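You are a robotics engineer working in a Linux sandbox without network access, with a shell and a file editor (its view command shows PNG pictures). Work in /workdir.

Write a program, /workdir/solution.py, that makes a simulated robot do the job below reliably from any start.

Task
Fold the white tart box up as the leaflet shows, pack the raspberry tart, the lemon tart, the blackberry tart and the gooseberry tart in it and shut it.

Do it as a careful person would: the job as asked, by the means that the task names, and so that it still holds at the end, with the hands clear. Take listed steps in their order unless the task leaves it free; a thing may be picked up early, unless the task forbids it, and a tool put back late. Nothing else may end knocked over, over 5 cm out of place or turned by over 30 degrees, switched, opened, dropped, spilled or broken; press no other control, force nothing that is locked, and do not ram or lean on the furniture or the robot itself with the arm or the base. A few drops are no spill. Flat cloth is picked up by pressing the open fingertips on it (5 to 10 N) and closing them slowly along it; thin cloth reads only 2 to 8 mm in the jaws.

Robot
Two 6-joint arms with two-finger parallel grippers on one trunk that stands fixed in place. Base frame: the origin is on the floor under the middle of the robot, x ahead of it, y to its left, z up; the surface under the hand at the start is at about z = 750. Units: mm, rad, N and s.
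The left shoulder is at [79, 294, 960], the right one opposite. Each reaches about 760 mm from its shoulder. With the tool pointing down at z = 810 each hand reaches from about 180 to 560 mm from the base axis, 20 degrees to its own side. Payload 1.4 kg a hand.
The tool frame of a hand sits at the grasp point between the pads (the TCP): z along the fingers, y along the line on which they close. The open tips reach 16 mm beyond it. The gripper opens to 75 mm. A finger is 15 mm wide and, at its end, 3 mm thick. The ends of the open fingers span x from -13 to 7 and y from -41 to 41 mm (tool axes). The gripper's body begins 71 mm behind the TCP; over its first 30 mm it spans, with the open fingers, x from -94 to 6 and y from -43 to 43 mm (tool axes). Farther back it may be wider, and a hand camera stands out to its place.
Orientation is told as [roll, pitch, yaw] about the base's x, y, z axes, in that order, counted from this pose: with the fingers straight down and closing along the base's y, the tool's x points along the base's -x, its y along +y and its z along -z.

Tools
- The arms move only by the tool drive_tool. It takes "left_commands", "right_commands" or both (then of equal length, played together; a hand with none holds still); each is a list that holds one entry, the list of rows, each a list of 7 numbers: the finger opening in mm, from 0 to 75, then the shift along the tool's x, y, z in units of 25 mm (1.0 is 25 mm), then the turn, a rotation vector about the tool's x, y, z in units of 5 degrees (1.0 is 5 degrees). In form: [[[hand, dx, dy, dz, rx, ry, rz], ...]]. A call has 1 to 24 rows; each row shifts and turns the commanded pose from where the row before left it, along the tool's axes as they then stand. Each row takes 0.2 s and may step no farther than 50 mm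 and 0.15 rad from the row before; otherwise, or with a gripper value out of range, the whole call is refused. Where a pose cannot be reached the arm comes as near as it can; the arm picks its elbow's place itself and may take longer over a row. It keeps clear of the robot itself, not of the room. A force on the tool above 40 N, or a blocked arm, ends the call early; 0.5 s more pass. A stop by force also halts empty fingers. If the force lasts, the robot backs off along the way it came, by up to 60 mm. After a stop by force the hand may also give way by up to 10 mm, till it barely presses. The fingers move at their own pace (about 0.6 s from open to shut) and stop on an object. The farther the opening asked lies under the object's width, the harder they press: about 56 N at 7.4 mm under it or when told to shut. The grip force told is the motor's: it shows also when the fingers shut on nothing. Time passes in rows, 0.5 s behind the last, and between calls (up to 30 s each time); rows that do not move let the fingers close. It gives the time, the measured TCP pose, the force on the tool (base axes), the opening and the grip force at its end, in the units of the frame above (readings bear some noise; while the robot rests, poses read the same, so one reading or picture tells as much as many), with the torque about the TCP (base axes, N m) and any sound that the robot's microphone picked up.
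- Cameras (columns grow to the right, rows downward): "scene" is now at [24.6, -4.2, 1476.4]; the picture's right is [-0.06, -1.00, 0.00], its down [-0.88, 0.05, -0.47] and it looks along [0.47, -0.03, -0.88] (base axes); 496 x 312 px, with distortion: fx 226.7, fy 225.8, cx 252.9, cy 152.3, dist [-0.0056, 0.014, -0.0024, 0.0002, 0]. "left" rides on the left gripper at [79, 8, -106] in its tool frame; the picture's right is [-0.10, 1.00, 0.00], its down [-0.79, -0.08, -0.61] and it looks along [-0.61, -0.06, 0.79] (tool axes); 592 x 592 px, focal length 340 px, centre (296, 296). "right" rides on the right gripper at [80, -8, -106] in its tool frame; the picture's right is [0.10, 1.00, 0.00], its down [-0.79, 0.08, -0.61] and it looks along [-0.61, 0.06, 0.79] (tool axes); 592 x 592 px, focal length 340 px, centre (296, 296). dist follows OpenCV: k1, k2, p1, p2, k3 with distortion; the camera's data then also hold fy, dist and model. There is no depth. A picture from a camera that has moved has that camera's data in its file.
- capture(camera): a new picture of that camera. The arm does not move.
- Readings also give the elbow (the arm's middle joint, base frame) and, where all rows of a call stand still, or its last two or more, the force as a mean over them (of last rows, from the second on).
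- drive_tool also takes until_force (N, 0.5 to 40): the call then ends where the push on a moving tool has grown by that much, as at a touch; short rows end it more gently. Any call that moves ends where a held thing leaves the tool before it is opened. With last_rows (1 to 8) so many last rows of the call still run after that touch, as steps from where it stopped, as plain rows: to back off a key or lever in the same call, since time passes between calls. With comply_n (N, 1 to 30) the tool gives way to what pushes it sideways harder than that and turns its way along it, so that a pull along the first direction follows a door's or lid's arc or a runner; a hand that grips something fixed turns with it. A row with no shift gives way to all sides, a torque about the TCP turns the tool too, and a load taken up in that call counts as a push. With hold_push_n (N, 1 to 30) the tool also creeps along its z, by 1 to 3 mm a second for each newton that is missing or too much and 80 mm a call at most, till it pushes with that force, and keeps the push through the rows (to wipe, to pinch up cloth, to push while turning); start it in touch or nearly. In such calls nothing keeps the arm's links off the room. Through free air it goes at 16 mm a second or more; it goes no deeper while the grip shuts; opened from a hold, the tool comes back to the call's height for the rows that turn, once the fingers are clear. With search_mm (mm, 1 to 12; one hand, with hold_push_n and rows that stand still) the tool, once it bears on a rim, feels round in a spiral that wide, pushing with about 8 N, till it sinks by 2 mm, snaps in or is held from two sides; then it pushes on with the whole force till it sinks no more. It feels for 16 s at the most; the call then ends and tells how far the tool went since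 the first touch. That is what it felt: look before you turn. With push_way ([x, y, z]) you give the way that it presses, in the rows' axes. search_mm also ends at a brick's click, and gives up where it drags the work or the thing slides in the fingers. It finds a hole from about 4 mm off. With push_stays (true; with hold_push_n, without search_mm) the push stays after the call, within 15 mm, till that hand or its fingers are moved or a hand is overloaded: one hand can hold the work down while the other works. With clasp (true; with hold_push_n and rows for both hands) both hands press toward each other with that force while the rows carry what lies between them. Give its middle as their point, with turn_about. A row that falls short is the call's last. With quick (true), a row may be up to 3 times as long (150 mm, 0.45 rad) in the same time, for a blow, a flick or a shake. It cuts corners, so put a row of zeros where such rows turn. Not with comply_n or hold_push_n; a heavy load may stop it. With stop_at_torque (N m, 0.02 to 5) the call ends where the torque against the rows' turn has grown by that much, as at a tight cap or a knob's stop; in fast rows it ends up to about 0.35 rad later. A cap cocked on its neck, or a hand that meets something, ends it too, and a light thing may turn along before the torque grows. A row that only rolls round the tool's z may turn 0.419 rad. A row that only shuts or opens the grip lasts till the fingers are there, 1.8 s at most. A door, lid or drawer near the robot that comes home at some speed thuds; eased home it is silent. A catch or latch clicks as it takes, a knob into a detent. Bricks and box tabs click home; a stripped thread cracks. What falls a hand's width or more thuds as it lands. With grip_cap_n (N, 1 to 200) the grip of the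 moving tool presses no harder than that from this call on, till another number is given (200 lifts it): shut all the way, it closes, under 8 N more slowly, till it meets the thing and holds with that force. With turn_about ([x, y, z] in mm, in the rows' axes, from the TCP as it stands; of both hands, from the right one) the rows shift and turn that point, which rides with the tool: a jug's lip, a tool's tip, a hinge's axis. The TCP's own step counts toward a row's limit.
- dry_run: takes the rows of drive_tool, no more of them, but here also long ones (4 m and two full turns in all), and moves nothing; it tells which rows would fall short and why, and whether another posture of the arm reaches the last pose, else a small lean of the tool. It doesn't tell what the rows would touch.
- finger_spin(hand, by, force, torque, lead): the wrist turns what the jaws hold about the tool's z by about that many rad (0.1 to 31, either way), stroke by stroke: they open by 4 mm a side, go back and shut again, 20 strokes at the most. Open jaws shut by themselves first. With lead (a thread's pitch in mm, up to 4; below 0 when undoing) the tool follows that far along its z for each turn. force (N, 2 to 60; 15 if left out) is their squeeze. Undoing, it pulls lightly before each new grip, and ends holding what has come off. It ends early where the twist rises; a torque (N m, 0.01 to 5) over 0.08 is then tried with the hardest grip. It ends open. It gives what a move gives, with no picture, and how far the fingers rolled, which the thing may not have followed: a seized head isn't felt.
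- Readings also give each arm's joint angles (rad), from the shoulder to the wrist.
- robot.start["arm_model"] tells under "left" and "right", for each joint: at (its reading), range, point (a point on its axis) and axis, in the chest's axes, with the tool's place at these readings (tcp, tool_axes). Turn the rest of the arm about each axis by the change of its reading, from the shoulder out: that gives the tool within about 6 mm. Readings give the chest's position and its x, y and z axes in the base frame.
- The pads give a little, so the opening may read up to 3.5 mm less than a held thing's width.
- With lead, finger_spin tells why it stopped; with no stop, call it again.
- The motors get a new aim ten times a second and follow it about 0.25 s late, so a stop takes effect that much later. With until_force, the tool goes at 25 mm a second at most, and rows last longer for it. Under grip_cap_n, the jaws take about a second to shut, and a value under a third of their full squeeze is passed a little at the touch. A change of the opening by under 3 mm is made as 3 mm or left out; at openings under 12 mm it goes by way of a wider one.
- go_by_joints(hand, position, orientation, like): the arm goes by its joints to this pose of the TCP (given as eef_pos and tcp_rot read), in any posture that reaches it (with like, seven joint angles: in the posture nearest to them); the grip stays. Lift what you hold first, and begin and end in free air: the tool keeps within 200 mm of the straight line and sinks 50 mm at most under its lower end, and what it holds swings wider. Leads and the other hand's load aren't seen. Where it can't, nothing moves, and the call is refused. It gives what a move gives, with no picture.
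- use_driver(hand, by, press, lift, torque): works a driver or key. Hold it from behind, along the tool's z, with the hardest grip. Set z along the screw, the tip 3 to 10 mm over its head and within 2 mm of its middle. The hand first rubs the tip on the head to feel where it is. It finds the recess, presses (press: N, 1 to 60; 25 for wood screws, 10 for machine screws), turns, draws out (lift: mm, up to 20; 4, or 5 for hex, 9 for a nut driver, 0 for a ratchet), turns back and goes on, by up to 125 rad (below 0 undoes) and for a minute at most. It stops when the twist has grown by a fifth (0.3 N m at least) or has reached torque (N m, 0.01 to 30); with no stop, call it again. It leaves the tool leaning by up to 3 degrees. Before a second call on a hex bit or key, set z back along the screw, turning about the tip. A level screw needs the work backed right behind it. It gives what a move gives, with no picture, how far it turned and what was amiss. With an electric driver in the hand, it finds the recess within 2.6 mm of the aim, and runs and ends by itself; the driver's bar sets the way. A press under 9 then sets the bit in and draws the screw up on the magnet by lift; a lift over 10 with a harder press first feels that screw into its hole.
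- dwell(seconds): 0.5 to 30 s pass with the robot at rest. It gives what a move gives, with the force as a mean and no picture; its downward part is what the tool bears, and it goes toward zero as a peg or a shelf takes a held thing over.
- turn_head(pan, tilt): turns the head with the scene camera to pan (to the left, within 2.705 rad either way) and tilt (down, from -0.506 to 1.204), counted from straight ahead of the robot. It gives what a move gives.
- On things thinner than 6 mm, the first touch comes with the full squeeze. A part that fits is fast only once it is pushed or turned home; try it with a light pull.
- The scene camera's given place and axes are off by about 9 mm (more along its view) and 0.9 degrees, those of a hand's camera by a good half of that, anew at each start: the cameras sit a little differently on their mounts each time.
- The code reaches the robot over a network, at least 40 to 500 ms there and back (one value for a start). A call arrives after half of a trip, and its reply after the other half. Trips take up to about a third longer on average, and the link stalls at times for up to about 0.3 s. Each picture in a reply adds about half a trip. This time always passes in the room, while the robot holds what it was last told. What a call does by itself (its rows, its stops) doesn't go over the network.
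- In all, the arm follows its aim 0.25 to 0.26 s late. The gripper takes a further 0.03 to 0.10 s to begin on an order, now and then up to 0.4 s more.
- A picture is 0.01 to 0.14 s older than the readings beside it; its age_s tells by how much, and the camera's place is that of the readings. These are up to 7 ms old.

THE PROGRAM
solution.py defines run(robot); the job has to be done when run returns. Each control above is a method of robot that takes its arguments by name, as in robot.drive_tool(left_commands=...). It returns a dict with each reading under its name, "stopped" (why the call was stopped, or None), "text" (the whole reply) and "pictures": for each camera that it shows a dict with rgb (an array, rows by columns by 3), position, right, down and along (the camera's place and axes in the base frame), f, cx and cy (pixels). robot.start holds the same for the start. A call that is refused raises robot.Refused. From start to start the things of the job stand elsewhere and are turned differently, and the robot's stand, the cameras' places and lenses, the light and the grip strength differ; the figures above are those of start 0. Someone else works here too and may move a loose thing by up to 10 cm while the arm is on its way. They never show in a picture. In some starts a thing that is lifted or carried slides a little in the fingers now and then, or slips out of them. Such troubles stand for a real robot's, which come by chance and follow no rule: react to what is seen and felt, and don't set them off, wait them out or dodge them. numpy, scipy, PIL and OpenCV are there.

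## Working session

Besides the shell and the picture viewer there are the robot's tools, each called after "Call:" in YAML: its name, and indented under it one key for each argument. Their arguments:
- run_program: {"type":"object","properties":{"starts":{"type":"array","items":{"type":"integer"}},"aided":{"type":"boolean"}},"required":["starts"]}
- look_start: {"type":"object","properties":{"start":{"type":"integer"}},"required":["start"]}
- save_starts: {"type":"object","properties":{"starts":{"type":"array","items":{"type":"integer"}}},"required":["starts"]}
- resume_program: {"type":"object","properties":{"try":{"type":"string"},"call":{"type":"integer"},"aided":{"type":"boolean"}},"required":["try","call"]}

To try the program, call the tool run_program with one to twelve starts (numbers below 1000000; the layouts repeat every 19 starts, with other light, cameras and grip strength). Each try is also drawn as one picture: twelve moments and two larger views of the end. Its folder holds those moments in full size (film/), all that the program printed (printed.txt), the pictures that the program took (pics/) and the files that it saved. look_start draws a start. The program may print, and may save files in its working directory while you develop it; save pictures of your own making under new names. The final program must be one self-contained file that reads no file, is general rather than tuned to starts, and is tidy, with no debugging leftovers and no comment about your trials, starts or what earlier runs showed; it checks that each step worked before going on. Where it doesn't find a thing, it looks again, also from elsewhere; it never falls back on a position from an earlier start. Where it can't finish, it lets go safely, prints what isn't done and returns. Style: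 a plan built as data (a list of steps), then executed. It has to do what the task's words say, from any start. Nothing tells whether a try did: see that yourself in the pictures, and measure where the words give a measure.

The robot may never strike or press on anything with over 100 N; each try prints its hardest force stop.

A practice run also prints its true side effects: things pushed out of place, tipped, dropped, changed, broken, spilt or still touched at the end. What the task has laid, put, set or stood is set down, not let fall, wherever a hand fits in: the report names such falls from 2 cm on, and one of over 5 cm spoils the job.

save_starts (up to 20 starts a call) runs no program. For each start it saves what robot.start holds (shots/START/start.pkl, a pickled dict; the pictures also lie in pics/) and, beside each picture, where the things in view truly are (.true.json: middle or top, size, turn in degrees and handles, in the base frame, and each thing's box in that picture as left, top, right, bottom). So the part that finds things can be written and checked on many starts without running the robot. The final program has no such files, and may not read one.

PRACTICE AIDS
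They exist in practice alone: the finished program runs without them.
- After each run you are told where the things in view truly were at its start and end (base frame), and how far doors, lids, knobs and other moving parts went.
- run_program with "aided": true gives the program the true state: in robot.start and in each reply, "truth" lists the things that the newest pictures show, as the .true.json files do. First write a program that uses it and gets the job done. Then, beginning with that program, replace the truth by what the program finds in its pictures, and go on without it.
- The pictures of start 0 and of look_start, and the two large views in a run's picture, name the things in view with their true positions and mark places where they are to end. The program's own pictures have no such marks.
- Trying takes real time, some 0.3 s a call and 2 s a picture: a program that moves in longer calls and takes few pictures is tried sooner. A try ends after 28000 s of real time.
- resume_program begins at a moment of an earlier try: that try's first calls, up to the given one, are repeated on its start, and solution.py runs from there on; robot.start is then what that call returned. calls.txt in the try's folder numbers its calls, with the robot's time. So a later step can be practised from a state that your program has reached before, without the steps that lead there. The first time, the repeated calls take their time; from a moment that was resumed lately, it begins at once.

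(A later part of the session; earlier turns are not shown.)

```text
truly, at the end (base frame, mm): white tart box middle [325.0, -58.0, 751.0], turned -173.0 degrees; raspberry tart middle [364.0, -91.0, 762.0], turned 88.0 degrees; white tart box inside top [326.0, -60.0, 753.0], turned -173.0 degrees; lemon tart middle [296.0, -94.0, 762.0], turned 87.0 degrees; blackberry tart middle [353.0, -23.0, 762.0], turned 87.0 degrees; gooseberry tart middle [293.0, -34.0, 762.0], turned 102.0 degrees; white tart box right back ear middle [278.0, -153.0, 776.0], turned to 89.5 degrees (shut 90.0, open 0.0); white tart box back wall middle [336.0, -150.0, 776.0], turned to 87.6 degrees (shut 90.0, open 0.0); small baking sheet middle [433.0, 219.0, 755.0], turned 87.0 degrees; white tart box left back ear middle [394.0, -139.0, 776.0], turned to 89.5 degrees (shut 90.0, open 0.0); white tart box right lid wing middle [247.0, -72.0, 778.0], turned to 98.2 degrees (shut 90.0, open 0.0); white tart box right side middle [240.0, -69.0, 776.0], turned to 90.8 degrees (shut 90.0, open 0.0); white tart box lid middle [326.0, -65.0, 797.0], turned to 94.6 degrees (shut 90.0, open 0.0); white tart box wall top middle [315.0, 29.0, 801.0], turned to 80.0 degrees (shut 90.0, open 0.0); white tart box front wall middle [315.0, 33.0, 776.0], turned to 89.5 degrees (shut 90.0, open 0.0); white tart box right front ear middle [259.0, 23.0, 776.0], turned to 89.6 degrees (shut 90.0, open 0.0)
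truly, parts that move: white tart box right side turns from 90 (shut) to 0 (open) degrees: 0 at the start, 0 to 149.2 on the way, 90.8 at the end; white tart box right front ear turns from 90 (shut) to 0 (open) degrees: -0 at the start, -32 to 139 on the way, 89.6 at the end; white tart box inner wall turns from 90 (shut) to 0 (open) degrees: 0 at the start, 0 to 110.4 on the way, 99 at the end; white tart box right back ear turns from 90 (shut) to 0 (open) degrees: 0 at the start, -32.5 to 148.8 on the way, 89.5 at the end; white tart box front wall turns from 90 (shut) to 0 (open) degrees: -0 at the start, -1.5 to 90.5 on the way, 89.5 at the end; white tart box wall top turns from 90 (shut) to 0 (open) degrees: -0 at the start, -0.1 to 103.4 on the way, 80 at the end; white tart box back wall turns from 90 (shut) to 0 (open) degrees: -0 at the start, -2.1 to 90.5 on the way, 87.6 at the end; white tart box right lid wing turns from 90 (shut) to 0 (open) degrees: 0 at the start, 0 to 168.1 on the way, 98.2 at the end
stand the other side up: stopped in row 5 (right hand): the force on the tool passed its limit at 40 N (the readings are from after the stop); the commanded pose is now the measured one
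The box is folded, packed and shut.

start 83: the program ran to its end; ended at 1634 s after 609 calls; force stops 2, the hardest at 40 N; side effects: none; picture: runs/129_start83/film.png
truly, at the start (base frame, mm): white tart box middle [378.0, -173.0, 751.0], turned -153.0 degrees; raspberry tart middle [341.0, 102.0, 763.0], turned 66.0 degrees; white tart box inside top [379.0, -175.0, 753.0], turned -153.0 degrees; lemon tart middle [376.0, 181.0, 763.0], turned 66.0 degrees; blackberry tart middle [262.0, 137.0, 763.0], turned 66.0 degrees; gooseberry tart middle [297.0, 216.0, 763.0], turned 66.0 degrees; small baking sheet middle [319.0, 159.0, 755.0], turned 66.0 degrees; white tart box wall top middle [313.0, -45.0, 751.0], turned to -0.0 degrees (shut 90.0, open 0.0); white tart box right front ear middle [226.0, -119.0, 751.0], turned to -0.0 degrees (shut 90.0, open 0.0); white tart box front wall middle [325.0, -69.0, 751.0], turned to -0.0 degrees (shut 90.0, open 0.0); white tart box inner wall middle [300.0, -20.0, 751.0], turned to 0.0 degrees (shut 90.0, open 0.0); white tart box right side middle [279.0, -223.0, 751.0], turned to 0.0 degrees (shut 90.0, open 0.0); white tart box left front ear middle [424.0, -18.0, 751.0], turned to -0.0 degrees (shut 90.0, open 0.0); white tart box left side middle [477.0, -123.0, 751.0], turned to 0.0 degrees (shut 90.0, open 0.0); white tart box right back ear middle [332.0, -327.0, 751.0], turned to 0.0 degrees (shut 90.0, open 0.0); white tart box back wall middle [431.0, -277.0, 751.0], turned to -0.0 degrees (shut 90.0, open 0.0)
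truly, at the end (base frame, mm): white tart box middle [391.0, -119.0, 751.0], turned -180.0 degrees; raspberry tart middle [425.0, -157.0, 762.0], turned 50.0 degrees; white tart box inside top [391.0, -120.0, 753.0], turned -180.0 degrees; lemon tart middle [361.0, -166.0, 762.0], turned 97.0 degrees; blackberry tart middle [420.0, -86.0, 762.0], turned 81.0 degrees; gooseberry tart middle [355.0, -89.0, 762.0], turned -10.0 degrees; white tart box right back ear middle [332.0, -207.0, 776.0], turned to 89.4 degrees (shut 90.0, open 0.0); white tart box back wall middle [392.0, -211.0, 776.0], turned to 87.6 degrees (shut 90.0, open 0.0); small baking sheet middle [319.0, 159.0, 755.0], turned 66.0 degrees; white tart box right lid wing middle [312.0, -123.0, 778.0], turned to 98.4 degrees (shut 90.0, open 0.0); white tart box right side middle [305.0, -119.0, 776.0], turned to 89.6 degrees (shut 90.0, open 0.0); white tart box left back ear middle [451.0, -207.0, 776.0], turned to 89.5 degrees (shut 90.0, open 0.0); white tart box lid middle [391.0, -126.0, 797.0], turned to 94.4 degrees (shut 90.0, open 0.0); white tart box left lid wing middle [470.0, -123.0, 778.0], turned to 99.1 degrees (shut 90.0, open 0.0); white tart box left side middle [478.0, -118.0, 776.0], turned to 89.6 degrees (shut 90.0, open 0.0); white tart box wall top middle [391.0, -30.0, 801.0], turned to 80.8 degrees (shut 90.0, open 0.0)
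truly, parts that move: white tart box wall top turns from 90 (shut) to 0 (open) degrees: -0 at the start, -0.2 to 111.2 on the way, 80.8 at the end; white tart box right front ear turns from 90 (shut) to 0 (open) degrees: -0 at the start, -27.8 to 138.4 on the way, 89.6 at the end; white tart box front wall turns from 90 (shut) to 0 (open) degrees: -0 at the start, -1.7 to 90.5 on the way, 89.5 at the end; white tart box inner wall turns from 90 (shut) to 0 (open) degrees: 0 at the start, 0 to 110.5 on the way, 98.5 at the end; white tart box right side turns from 90 (shut) to 0 (open) degrees: 0 at the start, 0 to 147.8 on the way, 89.6 at the end; white tart box left front ear turns from 90 (shut) to 0 (open) degrees: -0 at the start, -35.6 to 140.4 on the way, 89.6 at the end; white tart box left side turns from 90 (shut) to 0 (open) degrees: 0 at the start, 0 to 150 on the way, 89.6 at the end; white tart box right back ear turns from 90 (shut) to 0 (open) degrees: 0 at the start, -27.8 to 148.6 on the way, 89.4 at the end
stand one side up: stopped in row 22 (right hand): the force on the tool passed its limit at 40 N (the readings are from after the stop); the commanded pose is now the measured one
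stand one side up: stopped in row 23 (right hand): the force on the tool passed its limit at 40 N (the readings are from after the stop); the commanded pose is now the measured one
pack the lemon tart: the left hand cannot reach far enough
The box is folded, packed and shut.

start 84: the program ran to its end; ended at 1832 s after 592 calls; force stops 0; side effects: none; picture: runs/129_start84/film.png
truly, at the start (base frame, mm): white tart box middle [319.0, -92.0, 751.0], turned -150.0 degrees; raspberry tart middle [418.0, 313.0, 763.0], turned -164.0 degrees; white tart box inside top [320.0, -94.0, 753.0], turned -150.0 degrees; lemon tart middle [335.0, 289.0, 763.0], turned -164.0 degrees; blackberry tart middle [442.0, 230.0, 763.0], turned -164.0 degrees; gooseberry tart middle [359.0, 206.0, 763.0], turned -164.0 degrees; white tart box front wall middle [261.0, 8.0, 751.0], turned to -0.0 degrees (shut 90.0, open 0.0); white tart box wall top middle [247.0, 33.0, 751.0], turned to -0.0 degrees (shut 90.0, open 0.0); white tart box right side middle [223.0, -148.0, 751.0], turned to 0.0 degrees (shut 90.0, open 0.0); white tart box right front ear middle [164.0, -46.0, 751.0], turned to -0.0 degrees (shut 90.0, open 0.0); white tart box inner wall middle [234.0, 56.0, 751.0], turned to 0.0 degrees (shut 90.0, open 0.0); white tart box left side middle [416.0, -37.0, 751.0], turned to 0.0 degrees (shut 90.0, open 0.0); white tart box left front ear middle [357.0, 65.0, 751.0], turned to -0.0 degrees (shut 90.0, open 0.0); small baking sheet middle [388.0, 260.0, 755.0], turned -164.0 degrees; white tart box back wall middle [377.0, -193.0, 751.0], turned to -0.0 degrees (shut 90.0, open 0.0); white tart box right back ear middle [281.0, -248.0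, 751.0], turned to 0.0 degrees (shut 90.0, open 0.0)
truly, at the end (base frame, mm): white tart box middle [371.0, -134.0, 751.0], turned -178.0 degrees; raspberry tart middle [405.0, -171.0, 762.0], turned -162.0 degrees; white tart box inside top [372.0, -135.0, 753.0], turned -178.0 degrees; lemon tart middle [338.0, -166.0, 762.0], turned -171.0 degrees; blackberry tart middle [399.0, -99.0, 762.0], turned -177.0 degrees; gooseberry tart middle [336.0, -106.0, 762.0], turned -177.0 degrees; white tart box right back ear middle [316.0, -224.0, 775.0], turned to 89.5 degrees (shut 90.0, open 0.0); white tart box back wall middle [375.0, -226.0, 776.0], turned to 87.6 degrees (shut 90.0, open 0.0); small baking sheet middle [388.0, 260.0, 755.0], turned -164.0 degrees; white tart box right lid wing middle [292.0, -141.0, 779.0], turned to 96.4 degrees (shut 90.0, open 0.0); white tart box right side middle [286.0, -137.0, 776.0], turned to 91.5 degrees (shut 90.0, open 0.0); white tart box left back ear middle [433.0, -220.0, 776.0], turned to 89.5 degrees (shut 90.0, open 0.0); white tart box lid middle [372.0, -141.0, 798.0], turned to 94.1 degrees (shut 90.0, open 0.0); white tart box left lid wing middle [451.0, -135.0, 779.0], turned to 98.7 degrees (shut 90.0, open 0.0); white tart box left side middle [458.0, -131.0, 776.0], turned to 90.9 degrees (shut 90.0, open 0.0); white tart box wall top middle [369.0, -45.0, 801.0], turned to 80.1 degrees (shut 90.0, open 0.0)
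truly, parts that move: white tart box front wall turns from 90 (shut) to 0 (open) degrees: -0 at the start, -2 to 90.6 on the way, 89.5 at the end; white tart box wall top turns from 90 (shut) to 0 (open) degrees: -0 at the start, -0.2 to 112.1 on the way, 80.1 at the end; white tart box right side turns from 90 (shut) to 0 (open) degrees: 0 at the start, 0 to 148.3 on the way, 91.5 at the end; white tart box right front ear turns from 90 (shut) to 0 (open) degrees: -0 at the start, -28 to 138 on the way, 89.6 at the end; white tart box inner wall turns from 90 (shut) to 0 (open) degrees: 0 at the start, 0 to 108.8 on the way, 99 at the end; white tart box left side turns from 90 (shut) to 0 (open) degrees: 0 at the start, 0 to 149.8 on the way, 90.9 at the end; white tart box left front ear turns from 90 (shut) to 0 (open) degrees: -0 at the start, -35 to 141 on the way, 89.6 at the end; white tart box back wall turns from 90 (shut) to 0 (open) degrees: -0 at the start, -3.8 to 90.5 on the way, 87.6 at the end
The box is folded, packed and shut.

start 86: the program ran to its end; ended at 1969 s after 700 calls; force stops 0; side effects: none; picture: runs/129_start86/film.png
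truly, at the start (base frame, mm): white tart box middle [380.0, -71.0, 751.0], turned 178.0 degrees; raspberry tart middle [383.0, 229.0, 763.0], turned -15.0 degrees; white tart box inside top [380.0, -73.0, 753.0], turned 178.0 degrees; lemon tart middle [466.0, 207.0, 763.0], turned -15.0 degrees; blackberry tart middle [405.0, 312.0, 763.0], turned -15.0 degrees; gooseberry tart middle [488.0, 290.0, 763.0], turned -15.0 degrees; white tart box right side middle [269.0, -67.0, 751.0], turned to 0.0 degrees (shut 90.0, open 0.0); white tart box right front ear middle [273.0, 50.0, 751.0], turned to -0.0 degrees (shut 90.0, open 0.0); white tart box front wall middle [384.0, 45.0, 751.0], turned to -0.0 degrees (shut 90.0, open 0.0); white tart box right back ear middle [264.0, -183.0, 751.0], turned to 0.0 degrees (shut 90.0, open 0.0); white tart box wall top middle [385.0, 73.0, 751.0], turned to -0.0 degrees (shut 90.0, open 0.0); white tart box inner wall middle [386.0, 100.0, 751.0], turned to 0.0 degrees (shut 90.0, open 0.0); small baking sheet middle [435.0, 260.0, 755.0], turned -15.0 degrees; white tart box back wall middle [375.0, -188.0, 751.0], turned to -0.0 degrees (shut 90.0, open 0.0); white tart box left side middle [491.0, -76.0, 751.0], turned to 0.0 degrees (shut 90.0, open 0.0); white tart box left front ear middle [495.0, 42.0, 751.0], turned to -0.0 degrees (shut 90.0, open 0.0)
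truly, at the end (base frame, mm): white tart box middle [393.0, -74.0, 751.0], turned 178.0 degrees; small baking sheet middle [435.0, 260.0, 755.0], turned -15.0 degrees; white tart box right back ear middle [331.0, -161.0, 776.0], turned to 89.5 degrees (shut 90.0, open 0.0); white tart box back wall middle [390.0, -167.0, 776.0], turned to 87.6 degrees (shut 90.0, open 0.0); white tart box right lid wing middle [313.0, -76.0, 778.0], turned to 97.6 degrees (shut 90.0, open 0.0); white tart box right side middle [307.0, -71.0, 776.0], turned to 90.8 degrees (shut 90.0, open 0.0); white tart box lid middle [393.0, -81.0, 797.0], turned to 94.6 degrees (shut 90.0, open 0.0); white tart box right front ear middle [339.0, 16.0, 776.0], turned to 89.6 degrees (shut 90.0, open 0.0); white tart box wall top middle [396.0, 14.0, 801.0], turned to 80.4 degrees (shut 90.0, open 0.0); white tart box left side middle [479.0, -77.0, 776.0], turned to 90.7 degrees (shut 90.0, open 0.0); white tart box front wall middle [396.0, 17.0, 776.0], turned to 89.5 degrees (shut 90.0, open 0.0)
truly, parts that move: white tart box right side turns from 90 (shut) to 0 (open) degrees: 0 at the start, 0 to 148.3 on the way, 90.8 at the end; white tart box right front ear turns from 90 (shut) to 0 (open) degrees: -0 at the start, -28.3 to 139.2 on the way, 89.6 at the end; white tart box front wall turns from 90 (shut) to 0 (open) degrees: -0 at the start, -3.3 to 90.5 on the way, 89.5 at the end; white tart box right back ear turns from 90 (shut) to 0 (open) degrees: 0 at the start, -28.9 to 149.3 on the way, 89.5 at the end; white tart box wall top turns from 90 (shut) to 0 (open) degrees: -0 at the start, -0.3 to 114.5 on the way, 80.4 at the end; white tart box inner wall turns from 90 (shut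) to 0 (open) degrees: 0 at the start, 0 to 110.2 on the way, 98.7 at the end; white tart box back wall turns from 90 (shut) to 0 (open) degrees: -0 at the start, -3 to 90.5 on the way, 87.6 at the end; white tart box left side turns from 90 (shut) to 0 (open) degrees: 0 at the start, 0 to 150.3 on the way, 90.7 at the end
pack the lemon tart: the box is not where it should be
pack the blackberry tart: the box is not where it should be
pack the gooseberry tart: the box is not where it should be
The box is folded, packed and shut.

start 88: the program ran to its end; ended at 1503 s after 514 calls; force stops 0; side effects: none; picture: runs/129_start88/film.png
truly, at the start (base frame, mm): white tart box middle [417.0, -142.0, 751.0], turned 159.0 degrees; raspberry tart middle [462.0, 158.0, 763.0], turned 96.0 degrees; lemon tart middle [453.0, 244.0, 763.0], turned 96.0 degrees; blackberry tart middle [376.0, 149.0, 763.0], turned 96.0 degrees; gooseberry tart middle [367.0, 235.0, 763.0], turned 96.0 degrees; white tart box right side middle [313.0, -102.0, 751.0], turned to 0.0 degrees (shut 90.0, open 0.0); small baking sheet middle [414.0, 197.0, 755.0], turned 96.0 degrees; white tart box right front ear middle [355.0, 8.0, 751.0], turned to -0.0 degrees (shut 90.0, open 0.0); white tart box right back ear middle [272.0, -210.0, 751.0], turned to 0.0 degrees (shut 90.0, open 0.0); white tart box front wall middle [459.0, -33.0, 751.0], turned to -0.0 degrees (shut 90.0, open 0.0); white tart box wall top middle [469.0, -7.0, 751.0], turned to -0.0 degrees (shut 90.0, open 0.0); white tart box inner wall middle [478.0, 19.0, 751.0], turned to 0.0 degrees (shut 90.0, open 0.0); white tart box back wall middle [376.0, -250.0, 751.0], turned to -0.0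 degrees (shut 90.0, open 0.0); white tart box right lid wing middle [240.0, -321.0, 751.0], turned to 0.0 degrees (shut 90.0, open 0.0); white tart box left side middle [521.0, -181.0, 751.0], turned to 0.0 degrees (shut 90.0, open 0.0); white tart box left front ear middle [563.0, -72.0, 751.0], turned to -0.0 degrees (shut 90.0, open 0.0)
truly, at the end (base frame, mm): white tart box middle [394.0, -143.0, 751.0], turned 169.0 degrees; raspberry tart middle [417.0, -180.0, 762.0], turned 98.0 degrees; white tart box inside top [393.0, -144.0, 753.0], turned 169.0 degrees; lemon tart middle [356.0, -176.0, 762.0], turned 98.0 degrees; blackberry tart middle [434.0, -111.0, 762.0], turned 82.0 degrees; gooseberry tart middle [369.0, -101.0, 762.0], turned 98.0 degrees; white tart box right back ear middle [320.0, -218.0, 775.0], turned to 89.5 degrees (shut 90.0, open 0.0); white tart box back wall middle [376.0, -234.0, 776.0], turned to 87.6 degrees (shut 90.0, open 0.0); white tart box left back ear middle [434.0, -241.0, 775.0], turned to 89.5 degrees (shut 90.0, open 0.0); small baking sheet middle [414.0, 197.0, 755.0], turned 96.0 degrees; white tart box right lid wing middle [315.0, -132.0, 779.0], turned to 97.4 degrees (shut 90.0, open 0.0); white tart box right side middle [309.0, -126.0, 776.0], turned to 91.5 degrees (shut 90.0, open 0.0); white tart box lid middle [392.0, -149.0, 798.0], turned to 93.9 degrees (shut 90.0, open 0.0); white tart box left lid wing middle [471.0, -162.0, 779.0], turned to 98.8 degrees (shut 90.0, open 0.0); white tart box left side middle [478.0, -159.0, 776.0], turned to 91.2 degrees (shut 90.0, open 0.0); white tart box wall top middle [411.0, -56.0, 801.0], turned to 80.2 degrees (shut 90.0, open 0.0)
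truly, parts that move: white tart box right side turns from 90 (shut) to 0 (open) degrees: 0 at the start, 0 to 147.8 on the way, 91.5 at the end; white tart box right front ear turns from 90 (shut) to 0 (open) degrees: -0 at the start, -27.8 to 138.9 on the way, 89.6 at the end; white tart box right back ear turns from 90 (shut) to 0 (open) degrees: 0 at the start, -27.8 to 149.7 on the way, 89.5 at the end; white tart box front wall turns from 90 (shut) to 0 (open) degrees: -0 at the start, -1.2 to 90.5 on the way, 89.5 at the end; white tart box wall top turns from 90 (shut) to 0 (open) degrees: -0 at the start, -0.2 to 115.2 on the way, 80.2 at the end; white tart box inner wall turns from 90 (shut) to 0 (open) degrees: 0 at the start, 0 to 110.6 on the way, 98.9 at the end; white tart box back wall turns from 90 (shut) to 0 (open) degrees: -0 at the start, -2.1 to 90.5 on the way, 87.6 at the end; white tart box right lid wing turns from 90 (shut) to 0 (open) degrees: 0 at the start, 0 to 164.2 on the way, 97.4 at the end
The box is folded, packed and shut.

start 91: the program ran to its end; ended at 1445 s after 539 calls; force stops 0; side effects: none; picture: runs/129_start91/film.png
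truly, at the start (base frame, mm): white tart box middle [446.0, -288.0, 751.0], turned -176.0 degrees; raspberry tart middle [290.0, 58.0, 763.0], turned -29.0 degrees; white tart box inside top [446.0, -290.0, 753.0], turned -176.0 degrees; lemon tart middle [365.0, 16.0, 763.0], turned -29.0 degrees; blackberry tart middle [331.0, 133.0, 763.0], turned -29.0 degrees; gooseberry tart middle [406.0, 92.0, 763.0], turned -29.0 degrees; white tart box right front ear middle [326.0, -180.0, 751.0], turned to -0.0 degrees (shut 90.0, open 0.0); white tart box right side middle [335.0, -297.0, 751.0], turned to 0.0 degrees (shut 90.0, open 0.0); white tart box front wall middle [437.0, -173.0, 751.0], turned to -0.0 degrees (shut 90.0, open 0.0); white tart box wall top middle [435.0, -145.0, 751.0], turned to -0.0 degrees (shut 90.0, open 0.0); white tart box inner wall middle [433.0, -117.0, 751.0], turned to 0.0 degrees (shut 90.0, open 0.0); white tart box right back ear middle [344.0, -412.0, 751.0], turned to 0.0 degrees (shut 90.0, open 0.0); white tart box left front ear middle [548.0, -163.0, 751.0], turned to -0.0 degrees (shut 90.0, open 0.0); white tart box back wall middle [455.0, -404.0, 751.0], turned to -0.0 degrees (shut 90.0, open 0.0); white tart box left side middle [557.0, -280.0, 751.0], turned to 0.0 degrees (shut 90.0, open 0.0); small baking sheet middle [348.0, 75.0, 755.0], turned -29.0 degrees
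truly, at the end (base frame, mm): white tart box middle [450.0, -187.0, 751.0], turned 167.0 degrees; white tart box inside top [450.0, -188.0, 753.0], turned 167.0 degrees; white tart box right back ear middle [374.0, -260.0, 775.0], turned to 89.5 degrees (shut 90.0, open 0.0); white tart box back wall middle [430.0, -277.0, 776.0], turned to 87.6 degrees (shut 90.0, open 0.0); white tart box right lid wing middle [372.0, -173.0, 779.0], turned to 96.7 degrees (shut 90.0, open 0.0); white tart box right side middle [367.0, -168.0, 776.0], turned to 91.3 degrees (shut 90.0, open 0.0); white tart box left back ear middle [487.0, -286.0, 775.0], turned to 89.5 degrees (shut 90.0, open 0.0); white tart box lid middle [449.0, -194.0, 798.0], turned to 94.0 degrees (shut 90.0, open 0.0); white tart box left lid wing middle [527.0, -209.0, 779.0], turned to 98.2 degrees (shut 90.0, open 0.0); white tart box left side middle [534.0, -206.0, 776.0], turned to 91.5 degrees (shut 90.0, open 0.0); small baking sheet middle [348.0, 75.0, 755.0], turned -29.0 degrees; white tart box wall top middle [470.0, -101.0, 801.0], turned to 80.0 degrees (shut 90.0, open 0.0); white tart box inner wall middle [469.0, -104.0, 778.0], turned to 99.1 degrees (shut 90.0, open 0.0); white tart box front wall middle [471.0, -97.0, 776.0], turned to 89.5 degrees (shut 90.0, open 0.0); white tart box left front ear middle [525.0, -113.0, 775.0], turned to 89.6 degrees (shut 90.0, open 0.0)
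truly, parts that move: white tart box right front ear turns from 90 (shut) to 0 (open) degrees: -0 at the start, -27.8 to 139 on the way, 89.6 at the end; white tart box right side turns from 90 (shut) to 0 (open) degrees: 0 at the start, 0 to 147.7 on the way, 91.3 at the end; white tart box front wall turns from 90 (shut) to 0 (open) degrees: -0 at the start, -1.7 to 90.5 on the way, 89.5 at the end; white tart box wall top turns from 90 (shut) to 0 (open) degrees: -0 at the start, -0.2 to 106.5 on the way, 80 at the end; white tart box inner wall turns from 90 (shut) to 0 (open) degrees: 0 at the start, 0 to 108.4 on the way, 99.1 at the end; white tart box right back ear turns from 90 (shut) to 0 (open) degrees: 0 at the start, -27.8 to 148.2 on the way, 89.5 at the end; white tart box left front ear turns from 90 (shut) to 0 (open) degrees: -0 at the start, -40.7 to 139.3 on the way, 89.6 at the end; white tart box back wall turns from 90 (shut) to 0 (open) degrees: -0 at the start, -2.2 to 90.5 on the way, 87.6 at the end
start the near wing: the box is not where it should be
The box is folded, packed and shut.

start 94: the program ran to its end; ended at 1795 s after 615 calls; force stops 2, the hardest at 40 N; side effects: none; picture: runs/129_start94/film.png
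truly, at the start (base frame, mm): white tart box middle [332.0, -243.0, 751.0], turned 168.0 degrees; raspberry tart middle [230.0, 67.0, 763.0], turned -16.0 degrees; white tart box inside top [332.0, -245.0, 753.0], turned 168.0 degrees; lemon tart middle [313.0, 44.0, 763.0], turned -16.0 degrees; blackberry tart middle [253.0, 150.0, 763.0], turned -16.0 degrees; gooseberry tart middle [336.0, 127.0, 763.0], turned -16.0 degrees; small baking sheet middle [283.0, 97.0, 755.0], turned -16.0 degrees; white tart box front wall middle [356.0, -129.0, 751.0], turned to -0.0 degrees (shut 90.0, open 0.0); white tart box left side middle [441.0, -266.0, 751.0], turned to 0.0 degrees (shut 90.0, open 0.0); white tart box wall top middle [362.0, -102.0, 751.0], turned to -0.0 degrees (shut 90.0, open 0.0); white tart box left front ear middle [465.0, -151.0, 751.0], turned to -0.0 degrees (shut 90.0, open 0.0); white tart box inner wall middle [367.0, -75.0, 751.0], turned to 0.0 degrees (shut 90.0, open 0.0); white tart box right side middle [224.0, -220.0, 751.0], turned to 0.0 degrees (shut 90.0, open 0.0); white tart box right front ear middle [248.0, -105.0, 751.0], turned to -0.0 degrees (shut 90.0, open 0.0); white tart box back wall middle [309.0, -357.0, 751.0], turned to -0.0 degrees (shut 90.0, open 0.0); white tart box left back ear middle [417.0, -379.0, 751.0], turned to 0.0 degrees (shut 90.0, open 0.0)
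truly, at the end (base frame, mm): white tart box middle [392.0, -121.0, 751.0], turned 156.0 degrees; raspberry tart middle [408.0, -170.0, 762.0], turned -46.0 degrees; white tart box inside top [391.0, -123.0, 753.0], turned 156.0 degrees; lemon tart middle [349.0, -141.0, 762.0], turned -16.0 degrees; blackberry tart middle [436.0, -103.0, 762.0], turned -20.0 degrees; white tart box back wall middle [354.0, -205.0, 776.0], turned to 87.6 degrees (shut 90.0, open 0.0); white tart box right back ear middle [302.0, -177.0, 776.0], turned to 89.4 degrees (shut 90.0, open 0.0); white tart box left back ear middle [409.0, -226.0, 775.0], turned to 89.5 degrees (shut 90.0, open 0.0); white tart box lid middle [389.0, -127.0, 798.0], turned to 94.3 degrees (shut 90.0, open 0.0); white tart box right lid wing middle [318.0, -92.0, 779.0], turned to 97.8 degrees (shut 90.0, open 0.0); small baking sheet middle [285.0, 93.0, 755.0], turned -15.0 degrees; white tart box right side middle [313.0, -85.0, 776.0], turned to 89.9 degrees (shut 90.0, open 0.0); white tart box left lid wing middle [462.0, -157.0, 779.0], turned to 99.3 degrees (shut 90.0, open 0.0); white tart box left side middle [470.0, -156.0, 776.0], turned to 91.0 degrees (shut 90.0, open 0.0); white tart box wall top middle [428.0, -40.0, 801.0], turned to 79.8 degrees (shut 90.0, open 0.0); white tart box lid flap middle [425.0, -48.0, 775.0], turned to 85.5 degrees (shut 90.0, open 0.0)
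truly, parts that move: white tart box front wall turns from 90 (shut) to 0 (open) degrees: -0 at the start, -1.3 to 90.6 on the way, 89.5 at the end; white tart box left side turns from 90 (shut) to 0 (open) degrees: 0 at the start, 0 to 148.9 on the way, 91 at the end; white tart box wall top turns from 90 (shut) to 0 (open) degrees: -0 at the start, -0.1 to 102.5 on the way, 79.8 at the end; white tart box left front ear turns from 90 (shut) to 0 (open) degrees: -0 at the start, -30.8 to 140.5 on the way, 89.6 at the end; white tart box inner wall turns from 90 (shut) to 0 (open) degrees: 0 at the start, -0.2 to 110.5 on the way, 99.2 at the end; white tart box right side turns from 90 (shut) to 0 (open) degrees: 0 at the start, 0 to 148.5 on the way, 89.9 at the end; white tart box right front ear turns from 90 (shut) to 0 (open) degrees: -0 at the start, -29.2 to 138.9 on the way, 89.6 at the end; white tart box back wall turns from 90 (shut) to 0 (open) degrees: -0 at the start, -2.1 to 90.5 on the way, 87.6 at the end
stand one side up: stopped in row 24 (right hand): the force on the tool passed its limit at 40 N (the readings are from after the stop); the commanded pose is now the measured one
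stand one side up: stopped in row 24 (right hand): the force on the tool passed its limit at 40 N (the readings are from after the stop); the commanded pose is now the measured one
pack the blackberry tart: stopped in row 5 (left hand): the held thing left the tool; the commanded pose is now the measured one
The box is folded, packed and shut.
```

```bash
cd /workdir; cp -r fin fin_129; cat > F <<'E'
#!/bin/bash
cut -c1-${W:-170} | sed -E "s/ (${H:-FBe|FFe|NBe|NFe|IW|WT|FW|FS|NS})-?[0-9]+\b//g"
E
chmod +x F; H='FBe|FFe|NBe|NFe|IW|WT|FW|FS|NS|BW|FL|LID|NW|FWg'; export H; sed -n '/^== 16/,/^== 17/p' runs/129_start76/log.txt | ./F; echo; for s in 58 94; do grep -B7 '^!! pack.*left the tool' runs/129_start$s/log.txt | ./F;  grep -A14 '^!! pack.*left the tool' runs/129_start$s/log.txt | grep 'tarts' | ./F; done
```

```text
== 16 pack the raspberry tart #415 t1217 B[426,-102,-10]
= #416 scene r140 share0.94 len1876 moved[0,-1,0] err[-6,-3,-1] cam[0,0,0]
* find_tarts r[-6,-5] l[-7,-4] b[-4,-6] g[-6,-7] sheet[396,189,58] 
 #417 r g[-104,-60,113] e[-2,-2,-1] w74.5 G0 F[0,-2,2] B[426,-102,-10]
= #418 hand r45 share0.95 len916 moved[-1,-4,0] err[-7,-7,0] cam[0,0,0]
* best_route right comfort4 cost6 z[24,24,-94] x[-66,-66,-34] at[34,-36,11] 
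 #420 r g[-134,267,93] e[0,0,-1] w74.5 G0 F[1,3,0] B[426,-102,-10]
* spot_tarts r[-129,277]/[-133,266,13] l[-47,242]/[-53,234,13] b[-94,361]/[-102,346,13] g[-31,312]/[-21,314,13] 
 #422 r g[-129,277,61] e[-1,-2,-6] w74.5 G0 F[-1,-7,2] B[426,-102,-10]
* spot_tarts r[-128,273]/[-133,266,13] l[-48,239]/[-53,234,13] b[-94,356]/[-102,346,13] 
 #424 r g[-128,274,35] e[0,0,-3] w74.5 G0 F[1,7,-2] B[426,-102,-10]
 #425 r g[-128,274,11] e[1,0,0] w74.5 G0 F[1,0,2] B[426,-102,-10]
 #426 r g[-128,274,11] e[1,2,-1] w67.5 G0 F[2,7,4] B[426,-102,-10]
!#427 stopped in row 7 (right hand): the held thing left the tool; the commanded pose is now the measured one
 #429 r g[-128,274,11] e[-1,-2,0] w46.0 G1 F[-1,-3,-1] B[426,-102,-10]
!#430 stopped in row 6 (right hand): the held thing left the tool; the commanded pose is now the measured one
 #432 r g[-128,274,11] e[-1,-1,0] w42.8 G1 F[1,6,1] B[426,-102,-10]
 #433 r g[-128,274,45] e[0,1,-1] w42.8 G1 F[1,3,-2] B[426,-102,-10]
 #435 r g[34,-36,78] e[-2,0,-2] w42.8 G1 F[0,0,-2] B[426,-102,-10]
= #436 hand r15 share0.93 len396 moved[-2,0,0] err[-9,-7,0] cam[0,0,-1]
 #437 r g[34,-36,41] e[-2,0,0] w42.8 G1 F[0,0,2] B[426,-102,-10]
 #438 r g[34,-36,19] e[-2,0,1] w42.8 G1 F[0,0,2] B[426,-102,-10]
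 #439 r g[34,-36,11] e[-1,1,0] w42.8 G1 F[0,-1,3] B[426,-102,-10]
 #440 r g[34,-36,11] e[-2,0,0] w61.8 G0 F[2,1,1] B[426,-102,-10]
 #441 r g[34,-36,93] e[-1,1,0] w61.8 G0 F[0,0,-2] B[426,-102,-10]
* spot_tarts r[26,-39]/[28,-42,12] 
== 17 pack the lemon tart #442 t1274 B[426,-102,-10]

 #451 r g[19,216,45] e[-1,2,2] w46.2 G1 F[-5,-8,0] B[382,-162,-14]
 #452 r g[19,216,41] e[-2,-1,-1] w46.2 G2 F[-5,-7,0] B[382,-162,-14]
 #453 r g[19,216,19] e[-2,-2,1] w46.2 G2 F[0,0,1] B[382,-162,-14]
!#454 stopped in row 2 (right hand): the held thing left the tool; the commanded pose is now the measured one
 #456 r g[19,216,11] e[-1,0,1] w46.2 G2 F[0,-1,3] B[382,-162,-14]
 #457 r g[19,216,11] e[-1,-1,0] w62.2 G0 F[-4,-4,2] B[382,-162,-14]
 #458 r g[19,216,93] e[-2,1,-2] w62.2 G0 F[0,0,-3] B[382,-162,-14]
!! pack the raspberry tart: stopped in row 3 (right hand): the held thing left the tool; the commanded pose is now the measured one
* find_tarts r[5,14] l[4,15] b[4,10] g[2,13] sheet[431,116,66] 
 #514 l g[-251,151,36] e[0,1,-1] w75.1 G0 F[-1,1,1] B[413,-90,-25]
 #515 l g[-251,151,12] e[-4,1,1] w75.1 G0 F[-3,6,16] B[413,-90,-25]
 #516 l g[-251,151,12] e[-5,-2,1] w69.0 G0 F[0,4,14] B[413,-90,-25]
 #517 l g[-251,151,12] e[-9,-4,1] w47.9 G3 F[-3,1,8] B[413,-90,-25]
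!#518 stopped in row 5 (left hand): the held thing left the tool; the commanded pose is now the measured one
 #519 l g[-251,150,46] e[0,0,0] w46.9 G0 F[2,1,0] B[413,-90,-25]
 #520 dwell B[413,-90,-25]
!! pack the blackberry tart: stopped in row 5 (left hand): the held thing left the tool; the commanded pose is now the measured one
* find_tarts r[4,2] l[4,-1] b[-1,3] g[-1,3] sheet[280,94,74] 
```

```bash
cd /workdir; sed -n '/^# -* the lid$/,$p' fin/8_steps.py
```

```text
# ---------------------------------------------------------------- the lid


def slanted(slope, sideways, yaw):
    """A hand whose fingers point down and by slope toward the box's front."""
    return about(EX, slope) @ about(EY, -sideways) @ attitude(yaw)


def lid_options(rig):
    """Ways for a finger tip to raise the lid from behind and bring it over until the wings are between the sides.

    Each row has the angles of the back wall and the lid, how far from its crease the lid is pushed, and the way gone.
    A lid that already leans over is pushed near its crease, so that its wings can ride over the back ears.
    """
    wall, lid = rig.shape["back wall"], max(rig.shape["lid"], 0)
    rows = [(wall - 8, 0, 152, 0), (wall + 10, 3, 160, 0.1), (65, 8, 160, 0.3), (90, 12, 152, 0.5), (91, 30, 130, 0.6),
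            (91, 48, 104, 0.7), (91, 62, 90, 0.8)]
    if lid > 35:
        rows = [(back, over, max(30, 90 * gone - 15), gone) for back, over, _, gone in rows]
    stages = [with_lid(rig.shape, np.clip(back, wall - 8, 91), max(over, lid)) for back, over, _, _ in rows]
    options = []
    for yaw, first, middle, sideways in product(range(0, 360, 45), (50, 70), (30, 45, 60), (0, 25, 40, 55)):
        slopes = np.interp([row[3] for row in rows], (0, 0.5, 1), (first, middle, 38))
        poses = [Pose(stage.point("lid", (-20 * gone, PANELS["lid"].hinge[1] - far, -2)), slanted(slope, sideways, yaw))
                 for stage, (_, _, far, gone), slope in zip(stages, rows, slopes)]
        gap = min(stage.gap(pose.but(shift=-4 * stage.places["lid"][0][:, 2]).balls()) for stage, pose in zip(stages, poses))
        if gap > -4:
            options.append(Option("right", (70 - first + abs(45 - middle)) / 10 + max(0, sideways - 40) / 5,
                                  [poses[0].back(50)] + poses))
    return options


def stop_options(rig, hand, spot, slopes, way_in, lids):
    """Ways to stand the finger tips, better apart than together, against a wall and clear of the lid at these angles."""
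    options, stages = [], [with_lid(rig.shape, 90, lid, 60) for lid in lids]
    for slope, sideways, yaw in product(slopes, (0, 20, 40), range(0, 360, 45)):
        apart = yaw % 180 == 90 and not sideways
        pose = Pose(spot, slanted(slope, sideways, yaw), 50 * apart)
        gap = min(stage.gap(pose.balls()[8:]) for stage in stages)
        if gap > 8:
            options.append(Option(hand, max(0, 20 - gap) / 2 + 4 * (not apart) + sideways / 20,
                                  [pose.but(shift=shift) for shift in way_in] + [pose]))
    return options


def tuck_options(rig):
    """Ways for one finger to hold the lid down while the other folds the flap until that lies flat on it, and leads it in.

    Each row has the lid's rise, the hand's roll against it, how far the front tip is past the crease, the opening,
    and the pushes along the lid and down. The front finger lets go before it rises, or it would lift the flap.
    """
    rows = ((23, 21, 40, 74, 0, 0), (23, 21, 16, 72, 0, 0), (23, 24, 5, 64, 2, 1), (23, 25, -4, 58, 4, 2),
            (23, 25, -8, 55, 5, 2), (15, 24, -5, 58, 4, 3), (8, 22, -3, 58, 3, 4),
            (5.5, 14, 14, 74, 1, 3), (3, 4, 18, 75, 0, 2), (0, -5, 19, 75, 0, 0))
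    options = []
    for sideways, yaw in [*product((-15, 0, 15, 30), (0, 180)), (-30, 180), (40, 0), (50, 0)]:
        poses = []
        for rise, roll, past, width, along, down in rows:
            rise = rise if rise > 20 else max(rise - 1.5 * (rig.attempt % 3), 0)
            lid = with_lid(rig.shape, 88, 92 - rise)
            middle = lid.point("lid", (0, PANELS["flap"].hinge[1] - past + width / 2 * cos(roll), width / 2 * sin(roll)))
            poses.append(Pose(middle, slanted(rise - roll, sideways, yaw), width,
                              along * lid.places["lid"][0][:, 1] - down * EZ))
        options.append(Option("left", abs(sideways) / 7, [poses[0].but(shift=40 * EZ), *poses, poses[-1].but(shift=50 * EZ)]))
    return options


def lid_demands(rig):
    return [lid_options(rig), tuck_options(rig),
            stop_options(rig, "left", (0, 96, 34), (-57, -54, -45), [(0, 15, 30), (0, 8, 0)], (48, 55, 62)),
            stop_options(rig, "right", (0, -95, 48), (35, 45), [(0, -35, 30), (0, -28, 0)], (78,))]


def with_lid(shape, *angles):
    return shape.but(dict(zip((*HINGES, "flap"), angles)))


def see_lid(rig):
    """Finds how the lid stands: roughly with the head's camera, then from nearby. No tart shows through a lid."""
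    def doubt_lid():
        back, lid = (rig.shape[hinge] for hinge in HINGES)
        rig.other_shapes = [with_lid(rig.shape, min(back + more, 90), min(lid + more, 92)) for more in (-12, 12)]

    def merit(fit):
        lid = view.silhouette(fit.box, fit.shape, fit.pose, ["lid"])
        return fit.support() + 0.4 * fit.covering(fit.shape) - 5 * (fillings & lid).sum()

    doubt_lid()
    rig.park(*HANDS)
    view, loose = rig.view("scene"), min(rig.shape["flap"], 66)
    fillings = opened(view.tone < -0.5, 4)
    untucked = (31, 0), (45, 0), (45, 17), (48, 33), (49, 44), (68, 45), (86, 45), (86, 68)
    guesses = [with_lid(rig.shape, *angles, loose) for angles in untucked]
    guesses += [with_lid(rig.shape, *angles) for angles in ((52, 55, loose), (52, 55, 0), (87, 83, 100), (88, 92, 92))]
    box = max((align(view, rig.box, guess, 130, 25) for guess in guesses), key=merit).box
    fit = max((Fit(view, box, guess, [8, 8, 3], dict.fromkeys(HINGES, 5.0)).refine(20, 14, 9, 6, 4, 3) for guess in guesses),
              key=merit)
    rig.box, rig.shape = fit.box, fit.shape
    for name in WINGS if is_tucked(fit.shape) else ():
        inside, outside = (fit.shape.but({name: angle}) for angle in (95, 0))
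        rig.shape = rig.shape.but({name: 0 if fit.covering(outside) > fit.covering(inside) + 120 else 95})
    doubt_lid()
    rig.inspect({name: (rig.shape[name] - 16, min(rig.shape[name] + 16, 96)) for name in HINGES}, 14, 4)
    rig.other_shapes = []


def lower_lid(rig):
    """Brings the lid over with one hand while the other keeps the box from sliding, and guides the flap in."""
    lids, tucks, fronts, backs = demands = lid_demands(rig)
    if min(rig.worth([rig.box], options).max() for options in demands) < 5:
        arrange(rig, demands, SHUTTING_PLACE, 0.06, BASE)
    pairs = [(tuck, choose(rig, beside(rig, lids, tuck._replace(poses=tuck.poses[:2]), slice(-1, None)))) for tuck in tucks]
    tuck, lid = max(pairs, key=lambda pair: rig.worth([rig.box], pair).min())
    front, back = choose(rig, beside(rig, fronts, lid)), choose(rig, beside(rig, backs, tuck))
    rig.park("right")
    rig.travel("left", front.poses[0])
    rig.go("left", *front.poses, speed=6, rest=1)
    if rig.lag("left") > 12:
        raise Trouble("the front wall is not where it should be")
    rig.travel("right", lid.poses[0])
    try:
        raise_lid(rig, lid.poses)
        rig.go("left", front.poses[-1].but(shift=(0, 45, 20)))
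        rig.travel("left", tuck.poses[0], -1)
        rig.go("left", tuck.poses[1], speed=6, rest=2)
        if rig.lag("left") > 14:
            rig.go("left", tuck.poses[0].but(shift=(0, 50, 0)), speed=12)
            raise Trouble("the lid is not where it should be")
    except Trouble:
        reached = np.argmin([np.linalg.norm(pose.tip - rig.goal("right").tip) for pose in lid.poses])
        rig.go("right", *lid.poses[reached::-1], speed=12, spin=5)
        rig.shape = with_lid(rig.shape, 43, 25)
        raise
    rig.shape = with_lid(rig.shape, 88, 69)
    rig.go("right", lid.poses[-1].but(shift=(0, -30, 30)))
    rig.travel("right", back.poses[0], -1)
    rig.go("right", *back.poses[1:], speed=8)
    *folding, flat = tuck.poses[2:6]
    rig.go("left", *folding, flat, speed=3, spin=3)
    rig.go("right", back.poses[-1].but(push=(0, 11, -3)))
    rig.go("left", flat.but(shift=-5 * EY), speed=3, rest=3)
    felt = (rig.where("left").tip - flat.tip) * EY
    rig.go("left", *(pose.but(shift=felt) for pose in tuck.poses[5:8]), speed=3, spin=3, rest=2)
    rig.settle("left", EZ, 2)
    rig.go("right", back.poses[-1].but(push=(0, 3, -2)))
    rig.go("left", *(pose.but(shift=felt) for pose in tuck.poses[8:-1]), speed=3, spin=3, rest=6)
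    rig.go("right", *back.poses[::-1], speed=8)
    rig.go("left", tuck.poses[-1].but(shift=felt), speed=6)
    rig.shape = with_lid(rig.shape, 88, 92, 92)


def raise_lid(rig, poses):
    """Pushes the lid up and over with the right hand, and feels whether a wing catches."""
    for part in (poses[1:-3], *([pose] for pose in poses[-3:])):
        rig.go("right", *part, speed=8, spin=4, rest=2)
        if rig.lag("right") > 13:
            raise Trouble("a wing has caught on the box")
    rig.shape = with_lid(rig.shape, 90, max(62, rig.shape["lid"]))


def press_lid(rig):
    """Presses the lid down level with a finger tip."""
    spots = [Pose((0, 58, 51), slanted(slope, sideways, yaw))
             for slope, sideways, yaw in product((0, -20), (0, 20, 40), range(0, 360, 45))]
    hand, _, (above, level), _ = choose(rig, [Option(hand, 30 * (1 + spot.rotation[2, 2]), [spot.but(shift=60 * EZ), spot])
                                              for spot in spots for hand in HANDS])
    rig.park(OTHER[hand])
    rig.travel(hand, above)
    rig.go(hand, level, speed=5, rest=2)
    rig.go(hand, level.but(push=-4 * EZ), rest=12)
    rig.go(hand, level.but(shift=14 * EZ), speed=5)
    rig.go(hand, above)
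    rig.shape = with_lid(rig.shape, 88, 92, 92)


def is_tucked(shape):
    return shape["flap"] >= 80 and shape["back wall"] + shape["lid"] > 150


def mend_lid(rig):
    """Bends a wing or the flap again that has given way."""
    if sum(rig.shape[hinge] for hinge in HINGES) < 85:
        rig.inspect(dict.fromkeys(WINGS, (0, 116)))
        for name in WINGS:
            if rig.shape[name] < 85:
                bend_wing(rig, name)
    rig.inspect({"flap": (-20, 84)})
    if rig.shape["flap"] < 45:
        fold_flap(rig, "flap", FLAP_FOLD, SHUTTING_PLACE)


def shut_lid(rig):
    """Shuts the lid from wherever it stands, and looks whether it has stayed shut."""
    if rig.attempt in (1, 3) and sum(rig.shape[hinge] for hinge in HINGES) < 125:
        mend_lid(rig)
    for action in (lower_lid, press_lid)[is_tucked(rig.shape):]:
        action(rig)
        see_lid(rig)
        if not is_tucked(rig.shape):
            raise Trouble("the flap is not inside the front wall")
    if min(rig.shape[name] for name in WINGS) < 45:
        raise Trouble("a wing has stayed outside")
    if sum(rig.shape[hinge] for hinge in HINGES) < 177 - 2 * rig.attempt:
        raise Trouble("the lid does not lie level")
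```

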